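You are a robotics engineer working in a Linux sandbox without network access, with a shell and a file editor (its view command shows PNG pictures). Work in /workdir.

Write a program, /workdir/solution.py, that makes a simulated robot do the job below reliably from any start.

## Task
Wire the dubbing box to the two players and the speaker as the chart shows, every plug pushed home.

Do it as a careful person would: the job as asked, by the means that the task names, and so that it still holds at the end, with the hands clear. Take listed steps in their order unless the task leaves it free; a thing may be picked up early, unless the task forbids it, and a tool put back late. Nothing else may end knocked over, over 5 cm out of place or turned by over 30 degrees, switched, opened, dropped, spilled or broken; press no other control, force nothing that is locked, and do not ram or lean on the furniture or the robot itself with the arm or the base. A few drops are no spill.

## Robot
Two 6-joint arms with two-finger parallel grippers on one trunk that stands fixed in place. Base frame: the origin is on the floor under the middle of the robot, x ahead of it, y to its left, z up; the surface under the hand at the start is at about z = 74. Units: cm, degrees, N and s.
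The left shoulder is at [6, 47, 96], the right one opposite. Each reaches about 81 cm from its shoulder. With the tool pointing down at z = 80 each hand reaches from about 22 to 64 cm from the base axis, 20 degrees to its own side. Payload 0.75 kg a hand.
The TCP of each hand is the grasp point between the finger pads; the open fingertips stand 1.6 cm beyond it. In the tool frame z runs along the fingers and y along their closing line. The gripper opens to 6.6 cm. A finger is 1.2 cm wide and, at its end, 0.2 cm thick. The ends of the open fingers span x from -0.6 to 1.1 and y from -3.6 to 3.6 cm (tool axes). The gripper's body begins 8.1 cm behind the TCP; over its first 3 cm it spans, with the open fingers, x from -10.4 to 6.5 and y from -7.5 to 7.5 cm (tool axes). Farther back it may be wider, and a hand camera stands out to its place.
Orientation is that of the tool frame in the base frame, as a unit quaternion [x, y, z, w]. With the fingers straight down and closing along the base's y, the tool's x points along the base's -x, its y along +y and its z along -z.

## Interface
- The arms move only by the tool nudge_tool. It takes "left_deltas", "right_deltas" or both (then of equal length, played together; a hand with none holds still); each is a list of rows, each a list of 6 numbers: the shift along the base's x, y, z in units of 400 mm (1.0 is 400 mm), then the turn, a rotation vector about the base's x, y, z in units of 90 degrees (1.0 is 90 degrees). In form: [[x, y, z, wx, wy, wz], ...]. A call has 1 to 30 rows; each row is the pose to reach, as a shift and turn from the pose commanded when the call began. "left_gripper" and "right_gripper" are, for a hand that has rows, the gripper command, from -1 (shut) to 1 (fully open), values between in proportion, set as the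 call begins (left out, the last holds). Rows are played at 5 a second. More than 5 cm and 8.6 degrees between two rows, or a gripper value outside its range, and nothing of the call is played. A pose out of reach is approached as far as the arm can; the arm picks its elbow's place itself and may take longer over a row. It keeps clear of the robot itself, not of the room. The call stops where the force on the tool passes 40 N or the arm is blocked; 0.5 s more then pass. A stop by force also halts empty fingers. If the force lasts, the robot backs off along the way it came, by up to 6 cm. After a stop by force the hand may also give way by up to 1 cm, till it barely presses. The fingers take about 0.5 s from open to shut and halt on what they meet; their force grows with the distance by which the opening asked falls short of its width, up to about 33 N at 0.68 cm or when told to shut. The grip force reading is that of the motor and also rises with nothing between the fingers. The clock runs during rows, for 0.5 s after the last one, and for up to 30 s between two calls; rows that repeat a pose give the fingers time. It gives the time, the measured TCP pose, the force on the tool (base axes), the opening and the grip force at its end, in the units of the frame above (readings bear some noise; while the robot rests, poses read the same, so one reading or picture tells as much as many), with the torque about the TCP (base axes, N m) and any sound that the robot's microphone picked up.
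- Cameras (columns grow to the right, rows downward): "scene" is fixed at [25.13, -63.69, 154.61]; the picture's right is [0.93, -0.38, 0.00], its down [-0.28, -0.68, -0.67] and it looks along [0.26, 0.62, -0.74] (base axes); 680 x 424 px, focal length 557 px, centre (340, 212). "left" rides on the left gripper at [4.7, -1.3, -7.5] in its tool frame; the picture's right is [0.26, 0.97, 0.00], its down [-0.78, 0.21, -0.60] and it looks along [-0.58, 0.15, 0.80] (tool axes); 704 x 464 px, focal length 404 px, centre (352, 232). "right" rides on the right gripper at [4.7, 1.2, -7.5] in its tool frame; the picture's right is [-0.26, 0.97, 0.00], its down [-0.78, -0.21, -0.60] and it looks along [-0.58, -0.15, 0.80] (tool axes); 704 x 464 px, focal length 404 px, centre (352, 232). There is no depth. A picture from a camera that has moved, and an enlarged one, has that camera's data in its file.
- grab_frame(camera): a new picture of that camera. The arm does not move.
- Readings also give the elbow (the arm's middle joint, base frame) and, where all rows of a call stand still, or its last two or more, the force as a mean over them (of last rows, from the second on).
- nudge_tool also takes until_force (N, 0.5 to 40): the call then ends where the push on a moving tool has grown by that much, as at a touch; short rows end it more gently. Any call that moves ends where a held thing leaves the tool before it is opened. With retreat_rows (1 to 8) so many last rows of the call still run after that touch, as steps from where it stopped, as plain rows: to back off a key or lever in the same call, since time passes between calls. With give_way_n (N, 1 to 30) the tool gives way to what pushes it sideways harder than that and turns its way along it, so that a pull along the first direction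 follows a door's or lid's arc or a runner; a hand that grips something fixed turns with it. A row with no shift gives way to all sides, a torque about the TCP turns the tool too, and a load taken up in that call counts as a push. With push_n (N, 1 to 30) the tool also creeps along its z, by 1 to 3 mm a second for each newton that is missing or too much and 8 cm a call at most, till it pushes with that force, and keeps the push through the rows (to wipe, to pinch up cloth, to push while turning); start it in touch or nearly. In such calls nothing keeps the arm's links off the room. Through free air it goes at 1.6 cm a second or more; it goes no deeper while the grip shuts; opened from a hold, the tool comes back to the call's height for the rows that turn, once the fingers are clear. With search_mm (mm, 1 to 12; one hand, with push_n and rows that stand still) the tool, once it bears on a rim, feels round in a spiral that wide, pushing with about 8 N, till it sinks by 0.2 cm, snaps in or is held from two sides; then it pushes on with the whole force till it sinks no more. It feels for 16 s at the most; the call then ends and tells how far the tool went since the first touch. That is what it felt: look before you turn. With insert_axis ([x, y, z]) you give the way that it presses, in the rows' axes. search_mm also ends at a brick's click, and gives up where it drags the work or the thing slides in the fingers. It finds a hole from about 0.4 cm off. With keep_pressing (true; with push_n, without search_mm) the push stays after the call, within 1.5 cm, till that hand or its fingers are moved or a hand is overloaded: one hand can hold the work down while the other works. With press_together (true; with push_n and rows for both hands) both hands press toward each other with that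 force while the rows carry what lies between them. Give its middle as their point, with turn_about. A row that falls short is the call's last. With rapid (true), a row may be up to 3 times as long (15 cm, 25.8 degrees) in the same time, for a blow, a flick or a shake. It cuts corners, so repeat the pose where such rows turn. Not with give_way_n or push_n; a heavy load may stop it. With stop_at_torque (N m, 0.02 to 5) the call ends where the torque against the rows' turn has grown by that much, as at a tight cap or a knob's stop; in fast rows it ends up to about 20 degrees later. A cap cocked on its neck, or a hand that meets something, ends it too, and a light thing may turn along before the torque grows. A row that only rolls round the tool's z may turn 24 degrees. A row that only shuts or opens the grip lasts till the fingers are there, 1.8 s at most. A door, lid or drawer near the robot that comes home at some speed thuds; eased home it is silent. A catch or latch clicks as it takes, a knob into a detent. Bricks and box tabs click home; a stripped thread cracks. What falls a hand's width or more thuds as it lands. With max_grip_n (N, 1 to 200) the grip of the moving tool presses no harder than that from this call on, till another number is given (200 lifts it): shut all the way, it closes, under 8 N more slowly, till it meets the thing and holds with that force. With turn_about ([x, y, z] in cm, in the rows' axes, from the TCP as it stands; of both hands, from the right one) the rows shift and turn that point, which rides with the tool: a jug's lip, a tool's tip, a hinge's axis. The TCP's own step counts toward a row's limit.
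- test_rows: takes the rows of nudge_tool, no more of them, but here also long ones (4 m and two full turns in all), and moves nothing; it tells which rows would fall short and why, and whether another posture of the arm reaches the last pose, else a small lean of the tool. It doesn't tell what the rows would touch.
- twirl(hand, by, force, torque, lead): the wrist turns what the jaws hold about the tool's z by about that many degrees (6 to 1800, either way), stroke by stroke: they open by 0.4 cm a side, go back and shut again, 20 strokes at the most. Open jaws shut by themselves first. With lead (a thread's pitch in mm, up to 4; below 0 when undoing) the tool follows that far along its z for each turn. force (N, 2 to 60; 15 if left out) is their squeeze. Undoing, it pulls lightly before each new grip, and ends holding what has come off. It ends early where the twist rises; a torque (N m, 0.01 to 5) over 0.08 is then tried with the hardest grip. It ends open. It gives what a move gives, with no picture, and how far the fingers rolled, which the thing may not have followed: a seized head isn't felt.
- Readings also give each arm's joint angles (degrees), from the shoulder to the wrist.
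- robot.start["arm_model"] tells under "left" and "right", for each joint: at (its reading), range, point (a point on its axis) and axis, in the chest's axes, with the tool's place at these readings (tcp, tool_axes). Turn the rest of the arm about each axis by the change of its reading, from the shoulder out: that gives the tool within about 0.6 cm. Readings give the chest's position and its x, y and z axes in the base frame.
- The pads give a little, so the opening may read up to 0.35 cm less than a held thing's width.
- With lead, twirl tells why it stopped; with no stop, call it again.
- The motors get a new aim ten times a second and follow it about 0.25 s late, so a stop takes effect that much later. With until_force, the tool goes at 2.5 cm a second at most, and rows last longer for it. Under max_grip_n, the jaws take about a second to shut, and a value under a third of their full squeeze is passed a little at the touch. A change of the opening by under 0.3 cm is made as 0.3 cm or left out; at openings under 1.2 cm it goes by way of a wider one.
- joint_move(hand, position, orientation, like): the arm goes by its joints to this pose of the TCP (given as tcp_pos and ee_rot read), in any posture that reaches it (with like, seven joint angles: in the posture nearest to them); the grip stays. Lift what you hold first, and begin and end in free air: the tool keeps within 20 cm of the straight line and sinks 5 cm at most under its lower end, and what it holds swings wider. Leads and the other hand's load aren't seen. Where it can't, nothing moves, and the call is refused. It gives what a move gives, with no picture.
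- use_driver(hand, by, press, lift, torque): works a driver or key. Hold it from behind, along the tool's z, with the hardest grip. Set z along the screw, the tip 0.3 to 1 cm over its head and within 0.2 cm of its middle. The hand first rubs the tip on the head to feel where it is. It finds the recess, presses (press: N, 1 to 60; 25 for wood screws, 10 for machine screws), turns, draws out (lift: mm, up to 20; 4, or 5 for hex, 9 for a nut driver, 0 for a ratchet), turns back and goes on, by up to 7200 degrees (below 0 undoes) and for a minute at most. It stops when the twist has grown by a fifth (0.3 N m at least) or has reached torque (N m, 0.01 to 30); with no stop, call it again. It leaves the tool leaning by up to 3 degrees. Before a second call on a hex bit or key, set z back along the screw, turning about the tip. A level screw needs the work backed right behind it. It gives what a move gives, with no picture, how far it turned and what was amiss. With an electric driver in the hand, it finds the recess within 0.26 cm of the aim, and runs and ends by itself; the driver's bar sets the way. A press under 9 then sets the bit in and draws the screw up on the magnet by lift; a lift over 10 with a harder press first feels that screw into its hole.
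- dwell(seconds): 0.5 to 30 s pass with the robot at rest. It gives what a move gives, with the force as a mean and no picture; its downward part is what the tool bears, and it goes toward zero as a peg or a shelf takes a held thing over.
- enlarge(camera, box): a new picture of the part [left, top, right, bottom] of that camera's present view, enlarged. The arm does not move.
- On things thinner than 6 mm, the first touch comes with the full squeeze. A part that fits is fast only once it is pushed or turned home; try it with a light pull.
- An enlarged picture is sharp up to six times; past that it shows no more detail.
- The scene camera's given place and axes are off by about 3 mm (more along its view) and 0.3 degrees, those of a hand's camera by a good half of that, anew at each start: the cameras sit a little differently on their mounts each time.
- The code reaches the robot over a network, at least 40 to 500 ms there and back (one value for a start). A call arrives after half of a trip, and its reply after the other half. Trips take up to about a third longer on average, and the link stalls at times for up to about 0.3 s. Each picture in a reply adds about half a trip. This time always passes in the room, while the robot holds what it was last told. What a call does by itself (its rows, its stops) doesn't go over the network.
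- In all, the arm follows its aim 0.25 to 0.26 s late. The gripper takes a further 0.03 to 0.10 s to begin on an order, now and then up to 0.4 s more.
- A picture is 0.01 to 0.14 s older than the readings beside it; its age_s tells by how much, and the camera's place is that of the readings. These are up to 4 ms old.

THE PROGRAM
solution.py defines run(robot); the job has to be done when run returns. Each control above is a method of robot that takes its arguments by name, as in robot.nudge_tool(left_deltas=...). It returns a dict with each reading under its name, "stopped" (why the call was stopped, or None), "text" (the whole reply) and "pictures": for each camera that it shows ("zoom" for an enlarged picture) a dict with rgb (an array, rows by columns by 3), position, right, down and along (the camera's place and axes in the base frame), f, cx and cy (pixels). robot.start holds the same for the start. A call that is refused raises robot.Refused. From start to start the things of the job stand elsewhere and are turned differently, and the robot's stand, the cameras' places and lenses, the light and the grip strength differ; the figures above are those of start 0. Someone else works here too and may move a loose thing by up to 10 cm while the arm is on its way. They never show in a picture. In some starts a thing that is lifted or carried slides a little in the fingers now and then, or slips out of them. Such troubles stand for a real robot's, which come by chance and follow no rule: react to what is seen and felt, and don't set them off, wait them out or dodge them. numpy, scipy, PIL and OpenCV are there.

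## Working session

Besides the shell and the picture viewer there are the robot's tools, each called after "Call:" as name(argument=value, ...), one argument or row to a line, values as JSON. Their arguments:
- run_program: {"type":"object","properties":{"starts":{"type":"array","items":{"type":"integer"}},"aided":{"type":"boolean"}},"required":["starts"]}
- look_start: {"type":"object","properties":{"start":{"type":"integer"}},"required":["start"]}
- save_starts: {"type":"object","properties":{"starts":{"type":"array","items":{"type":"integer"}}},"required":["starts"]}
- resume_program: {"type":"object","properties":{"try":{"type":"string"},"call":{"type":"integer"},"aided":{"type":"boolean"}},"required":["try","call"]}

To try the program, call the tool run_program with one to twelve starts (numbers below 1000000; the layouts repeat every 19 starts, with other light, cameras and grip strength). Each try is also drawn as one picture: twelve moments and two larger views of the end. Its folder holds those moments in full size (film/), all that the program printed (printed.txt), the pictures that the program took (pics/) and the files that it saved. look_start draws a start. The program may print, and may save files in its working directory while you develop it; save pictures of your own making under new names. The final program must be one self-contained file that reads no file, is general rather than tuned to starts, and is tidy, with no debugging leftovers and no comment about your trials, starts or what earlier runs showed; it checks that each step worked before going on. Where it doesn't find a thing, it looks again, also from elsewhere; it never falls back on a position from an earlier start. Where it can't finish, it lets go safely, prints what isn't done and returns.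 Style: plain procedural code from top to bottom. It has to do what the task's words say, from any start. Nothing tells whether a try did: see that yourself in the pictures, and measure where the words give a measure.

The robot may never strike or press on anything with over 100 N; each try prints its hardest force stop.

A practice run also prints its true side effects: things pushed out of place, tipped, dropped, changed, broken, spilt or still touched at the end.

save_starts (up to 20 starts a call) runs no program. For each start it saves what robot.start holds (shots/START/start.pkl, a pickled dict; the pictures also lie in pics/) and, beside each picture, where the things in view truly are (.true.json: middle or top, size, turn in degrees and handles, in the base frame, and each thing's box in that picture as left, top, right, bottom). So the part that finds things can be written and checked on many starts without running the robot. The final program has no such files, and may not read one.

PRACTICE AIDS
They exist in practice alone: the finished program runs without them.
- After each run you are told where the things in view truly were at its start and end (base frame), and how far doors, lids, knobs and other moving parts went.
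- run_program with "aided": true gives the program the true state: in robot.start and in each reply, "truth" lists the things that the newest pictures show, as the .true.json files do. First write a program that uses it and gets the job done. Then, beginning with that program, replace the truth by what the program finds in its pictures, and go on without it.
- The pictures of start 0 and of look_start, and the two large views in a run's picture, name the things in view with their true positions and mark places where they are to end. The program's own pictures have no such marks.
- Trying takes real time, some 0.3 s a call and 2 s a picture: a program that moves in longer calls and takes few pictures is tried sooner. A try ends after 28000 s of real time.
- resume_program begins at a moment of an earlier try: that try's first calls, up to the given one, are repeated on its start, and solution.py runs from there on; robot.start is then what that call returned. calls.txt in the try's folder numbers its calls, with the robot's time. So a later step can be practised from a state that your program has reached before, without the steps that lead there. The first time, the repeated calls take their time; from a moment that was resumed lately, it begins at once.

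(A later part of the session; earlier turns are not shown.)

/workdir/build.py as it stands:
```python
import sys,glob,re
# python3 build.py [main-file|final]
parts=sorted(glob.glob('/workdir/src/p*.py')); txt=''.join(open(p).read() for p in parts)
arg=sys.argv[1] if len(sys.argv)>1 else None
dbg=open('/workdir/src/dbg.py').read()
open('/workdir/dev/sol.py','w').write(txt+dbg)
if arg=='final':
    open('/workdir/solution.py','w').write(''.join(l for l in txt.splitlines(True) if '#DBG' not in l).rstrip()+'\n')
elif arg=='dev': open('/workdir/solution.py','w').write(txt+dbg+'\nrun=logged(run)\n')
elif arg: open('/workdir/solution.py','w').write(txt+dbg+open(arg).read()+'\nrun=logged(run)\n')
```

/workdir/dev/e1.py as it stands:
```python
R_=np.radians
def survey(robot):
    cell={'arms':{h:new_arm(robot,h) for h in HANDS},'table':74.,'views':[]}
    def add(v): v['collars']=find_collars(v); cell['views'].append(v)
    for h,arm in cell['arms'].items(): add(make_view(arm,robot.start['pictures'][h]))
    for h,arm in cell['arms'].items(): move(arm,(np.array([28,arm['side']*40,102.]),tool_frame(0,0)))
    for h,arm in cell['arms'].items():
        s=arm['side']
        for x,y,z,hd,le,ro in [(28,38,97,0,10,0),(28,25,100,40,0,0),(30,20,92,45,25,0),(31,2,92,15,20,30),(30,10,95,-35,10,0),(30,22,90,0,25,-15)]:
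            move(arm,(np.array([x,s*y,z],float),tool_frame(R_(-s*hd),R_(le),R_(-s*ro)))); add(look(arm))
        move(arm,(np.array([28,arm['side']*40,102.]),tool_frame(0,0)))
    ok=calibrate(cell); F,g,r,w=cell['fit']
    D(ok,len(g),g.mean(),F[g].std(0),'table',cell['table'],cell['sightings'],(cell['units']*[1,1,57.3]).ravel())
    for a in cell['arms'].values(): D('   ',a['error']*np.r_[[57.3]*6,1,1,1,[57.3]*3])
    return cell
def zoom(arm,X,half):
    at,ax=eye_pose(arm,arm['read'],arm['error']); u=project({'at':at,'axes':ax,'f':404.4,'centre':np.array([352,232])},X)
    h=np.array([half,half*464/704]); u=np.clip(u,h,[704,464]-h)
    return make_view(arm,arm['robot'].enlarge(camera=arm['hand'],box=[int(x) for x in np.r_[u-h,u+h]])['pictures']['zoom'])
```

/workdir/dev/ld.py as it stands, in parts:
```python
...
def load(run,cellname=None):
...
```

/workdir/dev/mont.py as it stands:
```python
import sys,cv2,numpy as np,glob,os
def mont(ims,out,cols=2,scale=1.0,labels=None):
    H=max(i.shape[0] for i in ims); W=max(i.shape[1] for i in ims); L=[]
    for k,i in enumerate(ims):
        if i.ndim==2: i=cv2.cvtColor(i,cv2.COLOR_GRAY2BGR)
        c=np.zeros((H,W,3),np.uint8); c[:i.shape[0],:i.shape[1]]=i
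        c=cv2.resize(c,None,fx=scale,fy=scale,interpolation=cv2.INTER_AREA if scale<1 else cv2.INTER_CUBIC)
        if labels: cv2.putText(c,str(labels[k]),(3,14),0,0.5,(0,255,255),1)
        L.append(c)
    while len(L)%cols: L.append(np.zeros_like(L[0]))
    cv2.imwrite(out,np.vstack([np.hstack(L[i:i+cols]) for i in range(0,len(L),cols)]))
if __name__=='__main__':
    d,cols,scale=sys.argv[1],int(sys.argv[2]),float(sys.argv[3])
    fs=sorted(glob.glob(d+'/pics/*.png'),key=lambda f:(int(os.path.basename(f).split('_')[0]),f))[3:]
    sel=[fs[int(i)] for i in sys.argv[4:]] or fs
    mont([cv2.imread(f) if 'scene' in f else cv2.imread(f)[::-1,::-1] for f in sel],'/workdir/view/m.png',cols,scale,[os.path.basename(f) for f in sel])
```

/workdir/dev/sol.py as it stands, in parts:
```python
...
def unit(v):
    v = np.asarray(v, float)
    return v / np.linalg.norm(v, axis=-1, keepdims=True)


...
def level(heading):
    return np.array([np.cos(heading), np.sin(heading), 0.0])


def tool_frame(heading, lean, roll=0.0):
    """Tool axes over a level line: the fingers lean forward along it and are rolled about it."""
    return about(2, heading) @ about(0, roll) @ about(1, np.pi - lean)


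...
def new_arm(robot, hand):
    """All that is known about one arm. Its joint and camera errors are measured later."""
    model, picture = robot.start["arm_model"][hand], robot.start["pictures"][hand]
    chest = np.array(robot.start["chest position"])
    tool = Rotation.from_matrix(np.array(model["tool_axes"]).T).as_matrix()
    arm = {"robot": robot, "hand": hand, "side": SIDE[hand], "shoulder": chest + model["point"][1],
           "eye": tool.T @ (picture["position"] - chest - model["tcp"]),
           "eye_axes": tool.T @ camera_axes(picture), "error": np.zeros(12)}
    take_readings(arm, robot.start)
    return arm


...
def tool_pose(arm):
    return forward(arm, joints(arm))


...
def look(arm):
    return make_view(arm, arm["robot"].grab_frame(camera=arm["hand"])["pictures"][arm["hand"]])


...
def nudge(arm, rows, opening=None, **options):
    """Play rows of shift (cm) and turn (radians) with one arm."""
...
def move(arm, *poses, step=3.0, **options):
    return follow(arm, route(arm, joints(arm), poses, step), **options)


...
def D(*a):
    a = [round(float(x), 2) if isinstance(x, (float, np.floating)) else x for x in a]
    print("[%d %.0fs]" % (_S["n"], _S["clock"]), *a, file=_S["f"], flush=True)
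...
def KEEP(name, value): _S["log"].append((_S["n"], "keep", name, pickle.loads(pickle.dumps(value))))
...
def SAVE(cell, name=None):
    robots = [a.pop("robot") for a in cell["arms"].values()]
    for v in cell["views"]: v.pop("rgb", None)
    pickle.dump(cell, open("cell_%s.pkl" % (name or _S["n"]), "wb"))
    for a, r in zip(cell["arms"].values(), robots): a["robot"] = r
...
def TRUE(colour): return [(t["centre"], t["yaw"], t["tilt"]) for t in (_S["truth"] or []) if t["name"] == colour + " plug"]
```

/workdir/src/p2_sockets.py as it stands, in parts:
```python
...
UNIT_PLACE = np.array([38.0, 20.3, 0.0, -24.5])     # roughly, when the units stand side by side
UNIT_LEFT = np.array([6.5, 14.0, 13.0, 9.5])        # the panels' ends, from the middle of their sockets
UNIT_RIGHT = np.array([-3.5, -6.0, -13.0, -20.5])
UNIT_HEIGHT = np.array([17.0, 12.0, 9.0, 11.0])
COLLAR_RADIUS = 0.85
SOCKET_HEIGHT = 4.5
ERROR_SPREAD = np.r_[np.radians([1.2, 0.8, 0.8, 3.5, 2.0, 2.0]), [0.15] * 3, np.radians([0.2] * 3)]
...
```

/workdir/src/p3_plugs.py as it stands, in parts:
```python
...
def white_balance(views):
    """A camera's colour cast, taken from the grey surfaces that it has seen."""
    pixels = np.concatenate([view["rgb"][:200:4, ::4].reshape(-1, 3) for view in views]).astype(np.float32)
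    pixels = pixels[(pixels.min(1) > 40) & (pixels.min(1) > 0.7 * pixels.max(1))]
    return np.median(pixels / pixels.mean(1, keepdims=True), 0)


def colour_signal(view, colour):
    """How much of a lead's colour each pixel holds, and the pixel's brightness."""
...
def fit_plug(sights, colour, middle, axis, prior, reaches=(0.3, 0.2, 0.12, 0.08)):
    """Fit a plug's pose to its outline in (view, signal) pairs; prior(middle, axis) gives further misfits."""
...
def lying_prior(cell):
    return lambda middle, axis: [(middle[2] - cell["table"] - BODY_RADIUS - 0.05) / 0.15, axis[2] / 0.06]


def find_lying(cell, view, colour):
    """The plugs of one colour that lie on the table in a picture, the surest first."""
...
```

View /workdir/view/m.png

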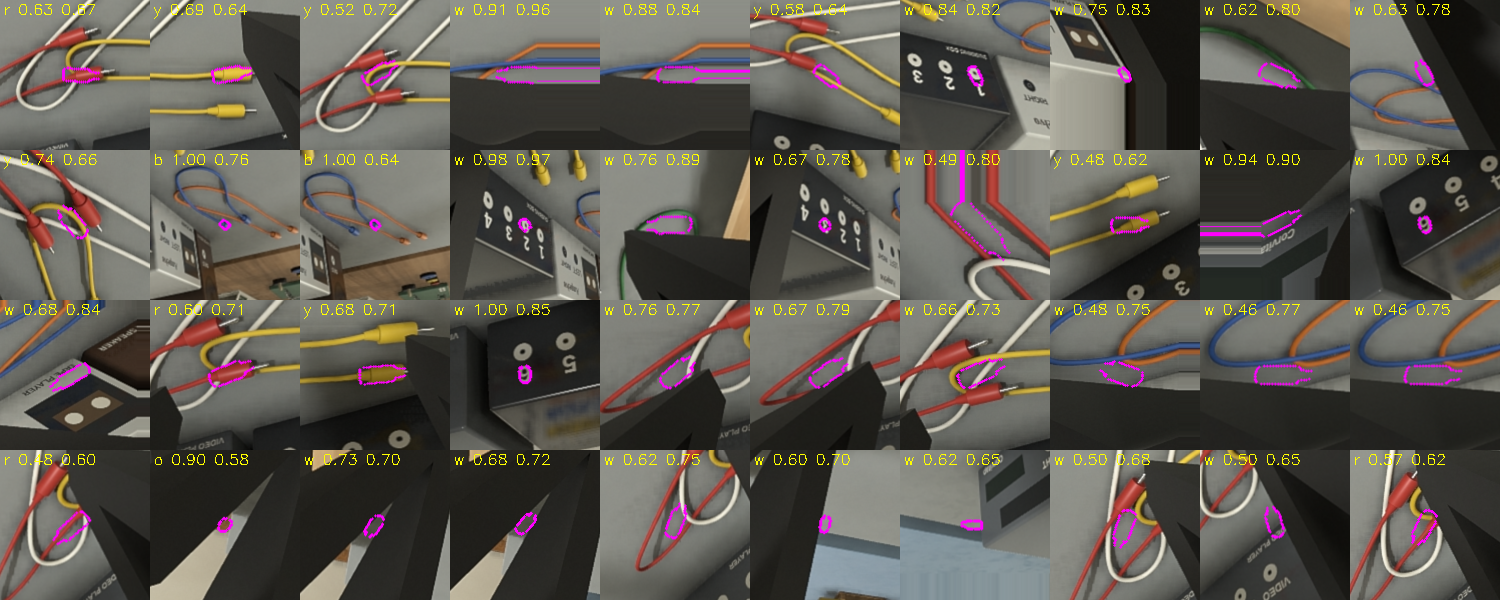

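View /workdir/view/m2.png

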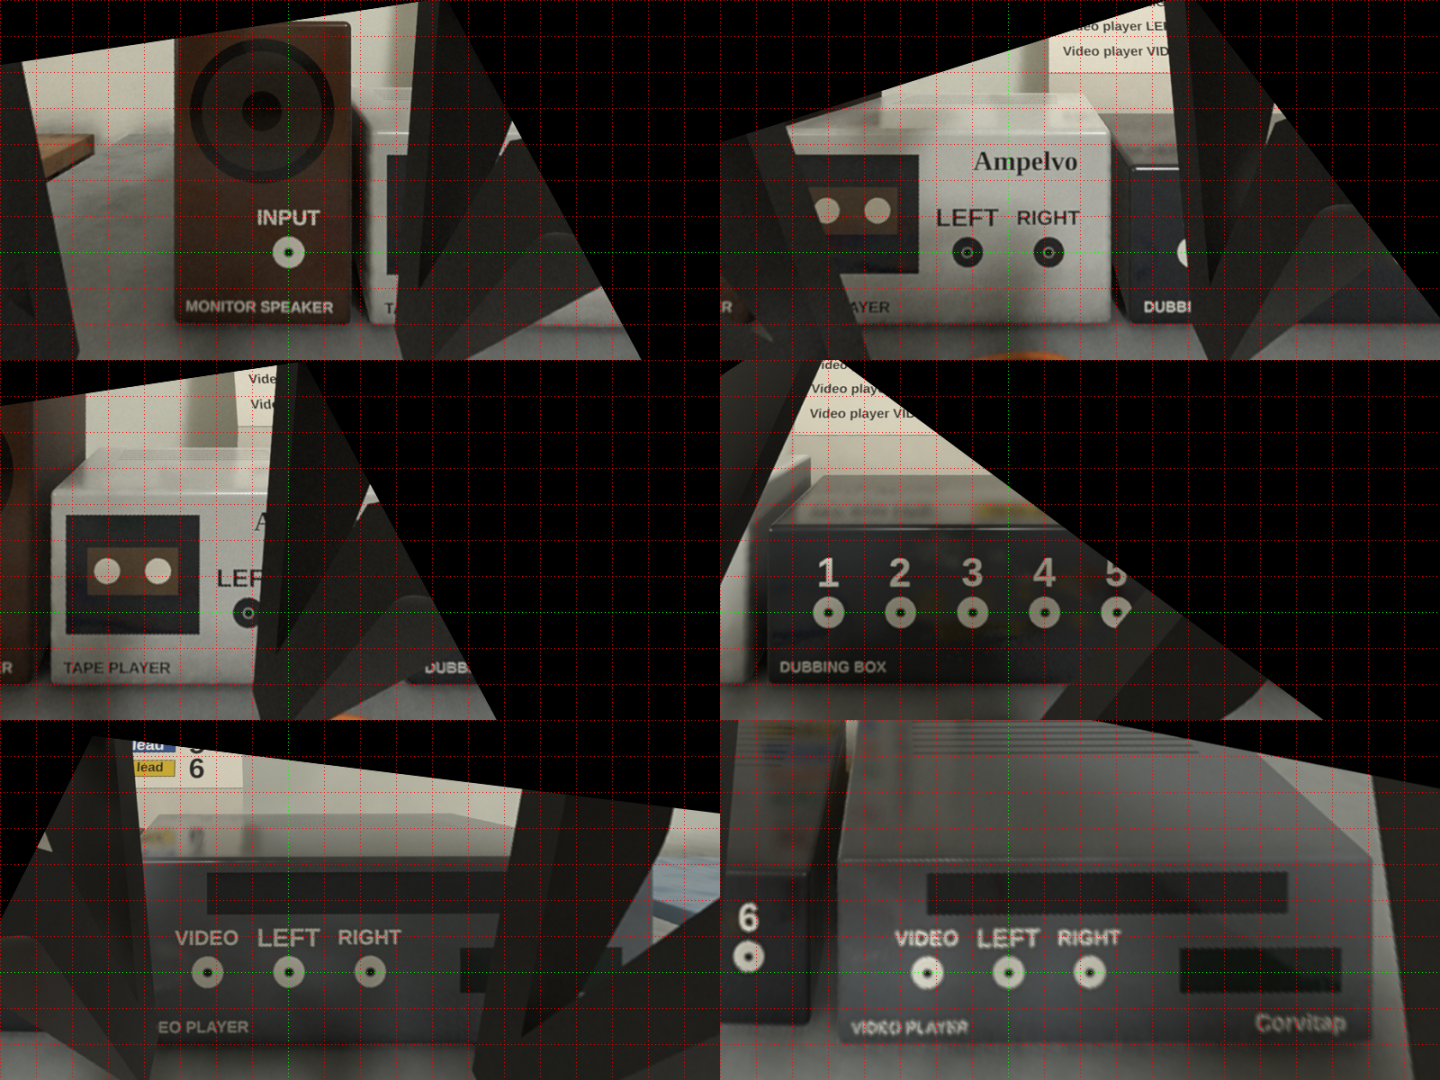

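```bash
cd /workdir
python3 - <<'E'
p='/workdir/src/p2_sockets.py'; s=open(p).read()
s=s.replace("[6.5, 14.0, 13.0, 9.5]","[6.5, 13.3, 13.5, 9.6]").replace("[-3.5, -6.0, -13.0, -20.5]","[-3.5, -5.8, -13.5, -20.4]").replace("[17.0, 12.0, 9.0, 11.0]","[17.0, 11.0, 9.0, 10.5]").replace("SOCKET_HEIGHT = 4.5","SOCKET_HEIGHT = 4.0")
open(p,'w').write(s)
import pickle,numpy as np
A=np.zeros((3,3));b=np.zeros(3)
for s,u in {16:(225,140),18:(132,152),8:(163,126),19:(172,125),14:(170,97),6:(208,43)}.items():
    p=pickle.load(open(f'/workdir/shots/{s}/start.pkl','rb'))['pictures']['scene']
    d=p['along']+p['right']*(u[0]-p['cx'])/p['f']+p['down']*(u[1]-p['cy'])/p['f']; d/=np.linalg.norm(d); P=np.eye(3)-np.outer(d,d); A+=P; b+=P@p['position']
print(np.linalg.solve(A,b))
E
cat >> dev/e1.py <<'E'
def held(arm,colour,guess,views):
    P,A=views[0]['tool']
    m=P+A@guess[0]; a=A@guess[1]
    def prior(mm,aa):
        l=(mm-P)@A; d=aa@A
        return np.r_[(l-guess[0])/[.5,.2,.3],(d-guess[1])/[.15,.02,.15]]
    f=fit_plug([(v,colour_signal(v,colour)[0]) for v in views],colour,m,a,prior,(0.4,0.3,0.2,0.12,0.08,0.06))
    l=(f['middle']-P)@A; d=f['axis']@A
    D('held',l,d,'lean',np.degrees(np.arctan2(d[2],-d[0])),'tip',l+2.5*d,f['match'],'world',f['middle'],np.degrees(np.arcsin(f['axis'][2])),TRUE(colour))
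    return l,d
def pick_test(cell,arm,colour,c,hd,lean=25):
    A=tool_frame(hd,R_(0))
    move(arm,(c+[0,0,12],A),(c+[0,0,5]-3*level(hd),A),opening=4.5); v1=look(arm)
    p=min(find_lying(cell,v1,colour),key=lambda p:np.linalg.norm(p['middle']-c)); D(p)
    hd=np.arctan2(p['axis'][1],p['axis'][0]); A=tool_frame(hd,R_(lean)); loc=np.array([0.25,0,1.1])
    G=p['middle']-0.2*p['axis']-A@loc
    move(arm,(G+[0,0,2.2]-1.0*level(hd),A),opening=3.0); v2=look(arm)
    p=fit_plug([(v,colour_signal(v,colour)[0]) for v in(v1,v2)],colour,p['middle'],p['axis'],lying_prior(cell)); D(p)
    G=p['middle']-0.2*p['axis']-A@loc
    move(arm,(G+[0,0,1.6],A)); D('err',tool_pose(arm)[0]-G,arm['force'])
    move(arm,(G+[0,0,.5],A),step=.5); D('err',tool_pose(arm)[0]-G,arm['force'])
    move(arm,(G,A),step=.5); D('err',tool_pose(arm)[0]-G,arm['force']); look(arm)
    nudge(arm,np.zeros((2,6)),opening=0); D(arm['opening'],arm['force'],arm['stopped'],TRUE(colour))
    P,A1=tool_pose(arm); g=((p['middle']-P)@A1*[1,0,1],unit(p['axis']@A1*[1,0,1])); D('guess',g)
    held(arm,colour,g,[look(arm)])
    move(arm,(G+[0,0,6],A)); held(arm,colour,g,[look(arm)])
    return g
E
cat dev/e1.py > dev/e2.py; cat >> dev/e2.py <<'E'
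def run(robot):
    T=TRUE('yellow'); D(T)
    cell=survey(robot)
    for a in cell['arms'].values(): a['cast']=white_balance([v for v in cell['views'] if v['arm'] is a])
    arm=cell['arms']['right']; left=cell['arms']['left']
    move(left,(np.array([36,14,93.]),tool_frame(R_(-80),R_(50))))
    for hd in (0,90):
        move(arm,(np.array([33,-18,90.]),tool_frame(R_(hd),0)),opening=1.2); KEEP('tool',tool_pose(arm)); look(left)
    move(left,(np.array([28,40,102.]),tool_frame(0,0)))
    g=pick_test(cell,arm,'yellow',np.array(T[1][0]),R_(90+T[1][1]))
    S=cell['sockets'][8]; A=tool_frame(cell['units'][2,2],R_(25),R_(15))
    for d in ([-5,0,-1],[-2,0,-1],[-1,0,0]):
        move(arm,(S+d-A@(g[0]+2.5*g[1]),A)); held(arm,'yellow',g,[look(arm)]); P,A1=tool_pose(arm); g=held(arm,'yellow',g,[zoom(arm,P+A1@g[0],190)])
    cell['g']=g; SAVE(cell)
E
python3 build.py dev/e2.py
```

```text
[18.10015348 56.8736926  83.22747916]
```

Call:
run_program(
  starts=[1,12],
  aided=true,
)

```text
start 1: the program ran to its end; ended at 73 s after 55 calls; force stops 0; side effects: copy yellow lead b is still touched; picture: runs/005_start1/film.png
truly, at the start (base frame, cm): green lead middle [28.3, 4.2, 74.3]; green plug middle [25.9, 25.5, 74.6], turned 3.0 degrees; green plug middle [29.9, 25.6, 74.6], turned 3.0 degrees; white lead middle [42.1, -24.5, 74.3]; white plug middle [34.3, -12.9, 74.6], turned 27.0 degrees; white plug middle [37.8, -11.1, 74.6], turned 27.0 degrees; red lead middle [50.3, -27.8, 74.9]; red plug middle [43.6, -20.8, 74.6], turned 27.0 degrees; red plug middle [47.1, -19.0, 74.6], turned 28.0 degrees; yellow lead middle [31.2, -31.1, 74.4]; yellow plug middle [30.6, -21.3, 74.8], turned -1.0 degrees; yellow plug middle [34.8, -22.0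, 74.6], turned -11.0 degrees; blue lead middle [44.3, 11.9, 74.3]; blue plug middle [43.5, 26.1, 74.6], turned -2.0 degrees; blue plug middle [47.5, 25.9, 74.6], turned -3.0 degrees; orange lead middle [46.4, 18.2, 74.4]
truly, at the end (base frame, cm): green lead middle [28.3, 4.2, 74.3]; green plug middle [25.9, 25.5, 74.6], turned 3.0 degrees; green plug middle [29.9, 25.6, 74.6], turned 3.0 degrees; white lead middle [42.1, -24.5, 74.3]; white plug middle [34.3, -12.9, 74.7], turned 27.0 degrees; white plug middle [37.8, -11.1, 74.6], turned 27.0 degrees; red lead middle [50.3, -27.8, 74.9]; red plug middle [43.6, -20.8, 74.6], turned 27.0 degrees; red plug middle [47.1, -19.0, 74.6], turned 28.0 degrees; yellow lead middle [40.0, -28.0, 75.5]; yellow plug middle [29.6, -20.5, 74.7], turned 43.0 degrees; yellow plug middle [52.4, -23.7, 77.9], turned -90.0 degrees; blue lead middle [44.3, 11.9, 74.3]; blue plug middle [43.5, 26.1, 74.6], turned -2.0 degrees; blue plug middle [47.5, 25.9, 74.6], turned -3.0 degrees; orange lead middle [46.4, 18.2, 74.4]

start 12: the program ran to its end; ended at 70 s after 55 calls; force stops 0; side effects: copy yellow lead b is still touched; picture: runs/005_start12/film.png
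truly, at the start (base frame, cm): green lead middle [28.5, 0.2, 74.3]; green plug middle [24.0, 21.3, 74.6], turned 7.0 degrees; green plug middle [28.0, 21.7, 74.6], turned 7.0 degrees; white lead middle [27.7, -29.6, 74.4]; white plug middle [26.5, -15.8, 74.6], turned -2.0 degrees; white plug middle [30.5, -15.9, 74.7], turned -6.0 degrees; red lead middle [50.2, -45.1, 74.5]; red plug middle [45.9, -36.5, 74.8], turned 20.0 degrees; red plug middle [49.8, -35.7, 74.6], turned 11.0 degrees; yellow lead middle [42.7, -26.6, 74.4]; yellow plug middle [41.0, -17.0, 74.8], turned 5.0 degrees; yellow plug middle [45.3, -17.2, 74.6], turned -5.0 degrees; blue lead middle [41.6, 11.8, 74.3]; blue plug middle [43.9, 25.9, 74.6], turned -17.0 degrees; blue plug middle [47.7, 24.8, 74.6], turned -17.0 degrees; orange lead middle [33.0, 10.4, 74.3]
truly, at the end (base frame, cm): green lead middle [28.5, 0.2, 74.3]; green plug middle [24.0, 21.3, 74.6], turned 7.0 degrees; green plug middle [28.0, 21.7, 74.6], turned 7.0 degrees; white lead middle [27.7, -29.6, 74.4]; white plug middle [26.5, -15.8, 74.6], turned -2.0 degrees; white plug middle [30.5, -15.9, 74.7], turned -6.0 degrees; red lead middle [50.2, -45.1, 74.5]; red plug middle [45.9, -36.5, 74.8], turned 20.0 degrees; red plug middle [49.8, -35.7, 74.6], turned 11.0 degrees; yellow lead middle [40.8, -28.4, 75.6]; yellow plug middle [41.3, -17.1, 74.7], turned -16.0 degrees; yellow plug middle [52.4, -28.4, 78.2], turned -89.0 degrees; blue lead middle [41.6, 11.8, 74.3]; blue plug middle [43.9, 25.9, 74.6], turned -17.0 degrees; blue plug middle [47.7, 24.8, 74.6], turned -17.0 degrees; orange lead middle [33.0, 10.4, 74.3]
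```

```bash
cd /workdir; ls runs/005*/cell*; cat runs/005*/dbg.txt; python3 dev/mont.py runs/005_start1 3 0.75 -11 -9 -8 -6 -5 -4 -3 -2 -1
```

```text
runs/005_start1/cell_55.pkl
runs/005_start12/cell_55.pkl
[0 0s] [([30.6, -21.3, 74.8], -1.0, 98), ([34.8, -22.0, 74.6], -11.0, 90)]
[28 39s] True 58 1.0 [0.93 0.82 1.19 0.74 0.9 ] table 74.06 [7 5 5 5 5 5 5 5 6 4 3 3] [ 56.08  25.32  17.75  56.95   6.58   0.21  56.88 -13.64  -0.17  54.96 -37.7  -14.54]
[28 39s]     [ 0.83  0.06 -0.12 -2.76 -1.97 -0.28 -0.16  0.06  0.33  0.07  0.07 -0.01]
[28 39s]     [ 0.42 -0.14  0.48 -0.88 -3.56  2.45 -0.29  0.01  0.34 -0.04 -0.11  0.01]
[36 56s] {'colour': 'yellow', 'middle': array([ 35.68, -22.07,  74.66]), 'axis': array([ 0.2 ,  0.98, -0.02]), 'match': np.float64(1.0), 'score': np.float64(1.0), 'range': np.float64(14.82654790393562)}
[38 58s] {'colour': 'yellow', 'middle': array([ 35.64, -22.13,  74.8 ]), 'axis': array([ 0.2 ,  0.98, -0.05]), 'match': np.float64(1.0)}
[39 59s] err [-0.29 -0.47  1.3 ] [-4.9 -4.5  2.5]
[40 61s] err [ 0.12 -0.05  0.48] [-5.  -3.6  3.7]
[41 62s] err [0.26 0.11 0.1 ] [-1.4 -1.3  3.5]
[43 63s] 1.15 [-0.68 -1.6   3.86] None [([30.6, -21.3, 74.8], -1.0, 98), ([35.0, -22.1, 74.7], -11.0, 90)]
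[43 63s] guess (array([0.25, 0.  , 1.17]), array([-0.88, -0.  ,  0.47]))
[44 63s] held [ 0.15 -0.1   1.44] [-0.91  0.    0.42] lean 25.1 tip [-2.11 -0.09  2.5 ] 1.0 world [ 35.93 -22.    74.62] 0.05 [([30.6, -21.3, 74.8], -1.0, 98), ([35.0, -22.1, 74.7], -11.0, 90)]
[46 65s] held [ 0.09 -0.11  1.55] [-0.91  0.01  0.41] lean 24.34 tip [-2.19 -0.09  2.58] 1.0 world [ 35.3  -22.1   79.67] 0.16 [([30.5, -21.2, 74.7], -4.0, 90), ([34.4, -22.2, 79.8], -12.0, 89)]
[48 69s] held [ 0.16 -0.1   1.41] [-0.91  0.01  0.42] lean 25.13 tip [-2.11 -0.08  2.47] 1.0 world [ 49.53 -23.8   77.45] -0.07 [([29.9, -20.5, 74.7], 28.0, 90), ([48.5, -23.7, 77.5], -89.0, 90)]
[49 69s] held [ 0.15 -0.1   1.42] [-0.91  0.01  0.42] lean 24.97 tip [-2.11 -0.08  2.48] 1.0 world [ 49.54 -23.78  77.45] 0.1 [([29.9, -20.5, 74.7], 28.0, 90), ([48.6, -23.7, 77.5], -89.0, 90)]
[51 70s] held [ 0.14 -0.1   1.44] [-0.91  0.01  0.41] lean 24.18 tip [-2.14 -0.08  2.46] 1.0 world [ 52.07 -23.12  76.96] 0.72 [([29.7, -20.4, 74.7], 37.0, 90), ([51.1, -23.1, 77.1], -89.0, 90)]
[52 70s] held [ 0.15 -0.1   1.44] [-0.91  0.01  0.41] lean 24.48 tip [-2.13 -0.08  2.47] 1.0 world [ 52.07 -23.11  76.96] 0.43 [([29.7, -20.4, 74.7], 37.0, 90), ([51.1, -23.1, 77.1], -89.0, 90)]
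[54 72s] held [ 0.15 -0.1   1.43] [-0.91  0.01  0.41] lean 24.51 tip [-2.12 -0.08  2.47] 1.0 world [ 53.32 -23.69  77.79] 0.28 [([29.6, -20.5, 74.7], 43.0, 90), ([52.4, -23.7, 77.9], -90.0, 90)]
[55 72s] held [ 0.15 -0.1   1.43] [-0.91  0.01  0.42] lean 24.71 tip [-2.12 -0.08  2.48] 1.0 world [ 53.32 -23.69  77.79] 0.09 [([29.6, -20.5, 74.7], 43.0, 90), ([52.4, -23.7, 77.9], -90.0, 90)]
[0 0s] [([41.0, -17.0, 74.8], 5.0, 99), ([45.3, -17.2, 74.6], -5.0, 90)]
[28 37s] True 52 1.0 [0.62 0.48 1.27 1.13 1.06] table 74.23 [5 4 4 5 5 4 5 4 5 4 4 3] [ 52.91  20.53  19.39  55.26   2.13   0.06  55.3  -18.09   0.15  55.41 -42.1    0.16]
[28 37s]     [ 0.22 -0.77  0.65 -0.16  2.69  0.17  0.28  0.13  0.23  0.04 -0.17 -0.03]
[28 37s]     [-0.92 -0.06 -0.04  3.18  1.56  3.01  0.   -0.06  0.16  0.04 -0.22  0.03]
[36 54s] {'colour': 'yellow', 'middle': array([ 44.74, -16.97,  74.72]), 'axis': array([ 0.08,  1.  , -0.  ]), 'match': np.float64(1.0), 'score': np.float64(1.0), 'range': np.float64(14.53638864179358)}
[38 56s] {'colour': 'yellow', 'middle': array([ 44.74, -16.92,  74.65]), 'axis': array([0.08, 1.  , 0.01]), 'match': np.float64(1.0)}
[39 57s] err [-0.07 -0.42  1.76] [-2.2 -2.9 -0.5]
[40 58s] err [0.01 0.05 0.97] [-4.8 -4.2  3.5]
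[41 60s] err [0.03 0.07 0.13] [-7.1 -6.4  6.4]
[43 61s] 1.14 [-6.53 -4.87  7.2 ] None [([41.0, -17.0, 74.9], 5.0, 99), ([45.2, -17.2, 74.7], -5.0, 90)]
[43 61s] guess (array([ 0.29, -0.  ,  1.24]), array([-0.91,  0.  ,  0.41]))
[44 61s] held [ 0.34 -0.02  1.23] [-0.91  0.01  0.42] lean 24.61 tip [-1.93  0.    2.27] 1.0 world [ 44.72 -16.86  74.66] 0.53 [([41.0, -17.0, 74.9], 5.0, 99), ([45.2, -17.2, 74.7], -5.0, 90)]
[46 63s] held [ 0.28 -0.03  1.34] [-0.91  0.01  0.4 ] lean 23.81 tip [-2.01 -0.    2.35] 1.0 world [ 44.36 -16.96  78.9 ] 0.52 [([41.0, -16.8, 74.6], 1.0, 90), ([44.9, -17.3, 79.0], -5.0, 89)]
[48 66s] held [ 0.34 -0.03  1.23] [-0.91  0.01  0.41] lean 24.16 tip [-1.95 -0.    2.25] 1.0 world [ 48.26 -27.94  78.01] 0.61 [([41.0, -17.1, 74.7], -16.0, 91), ([48.8, -28.2, 78.0], -91.0, 90)]
[49 66s] held [ 0.34 -0.02  1.23] [-0.91  0.01  0.41] lean 24.29 tip [-1.94 -0.    2.26] 1.0 world [ 48.24 -27.94  78.02] 0.47 [([41.0, -17.1, 74.7], -16.0, 91), ([48.8, -28.2, 78.0], -91.0, 90)]
[51 68s] held [ 0.34 -0.02  1.23] [-0.91  0.01  0.41] lean 24.31 tip [-1.94 -0.    2.26] 1.0 world [ 50.72 -28.21  77.61] 0.9 [([41.2, -17.1, 74.7], -16.0, 90), ([51.3, -28.5, 77.7], -90.0, 90)]
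[52 68s] held [ 0.35 -0.02  1.22] [-0.91  0.01  0.41] lean 24.42 tip [-1.93  0.    2.26] 1.0 world [ 50.71 -28.21  77.62] 0.79 [([41.2, -17.1, 74.7], -16.0, 90), ([51.3, -28.5, 77.7], -90.0, 90)]
[54 69s] held [ 0.35 -0.02  1.23] [-0.91  0.01  0.41] lean 24.38 tip [-1.93 -0.01  2.26] 1.0 world [ 51.81 -28.07  78.2 ] 0.69 [([41.3, -17.1, 74.7], -16.0, 90), ([52.4, -28.4, 78.2], -89.0, 90)]
[55 69s] held [ 0.35 -0.02  1.22] [-0.91  0.01  0.41] lean 24.48 tip [-1.93 -0.    2.26] 1.0 world [ 51.81 -28.07  78.2 ] 0.6 [([41.3, -17.1, 74.7], -16.0, 90), ([52.4, -28.4, 78.2], -89.0, 90)]
```

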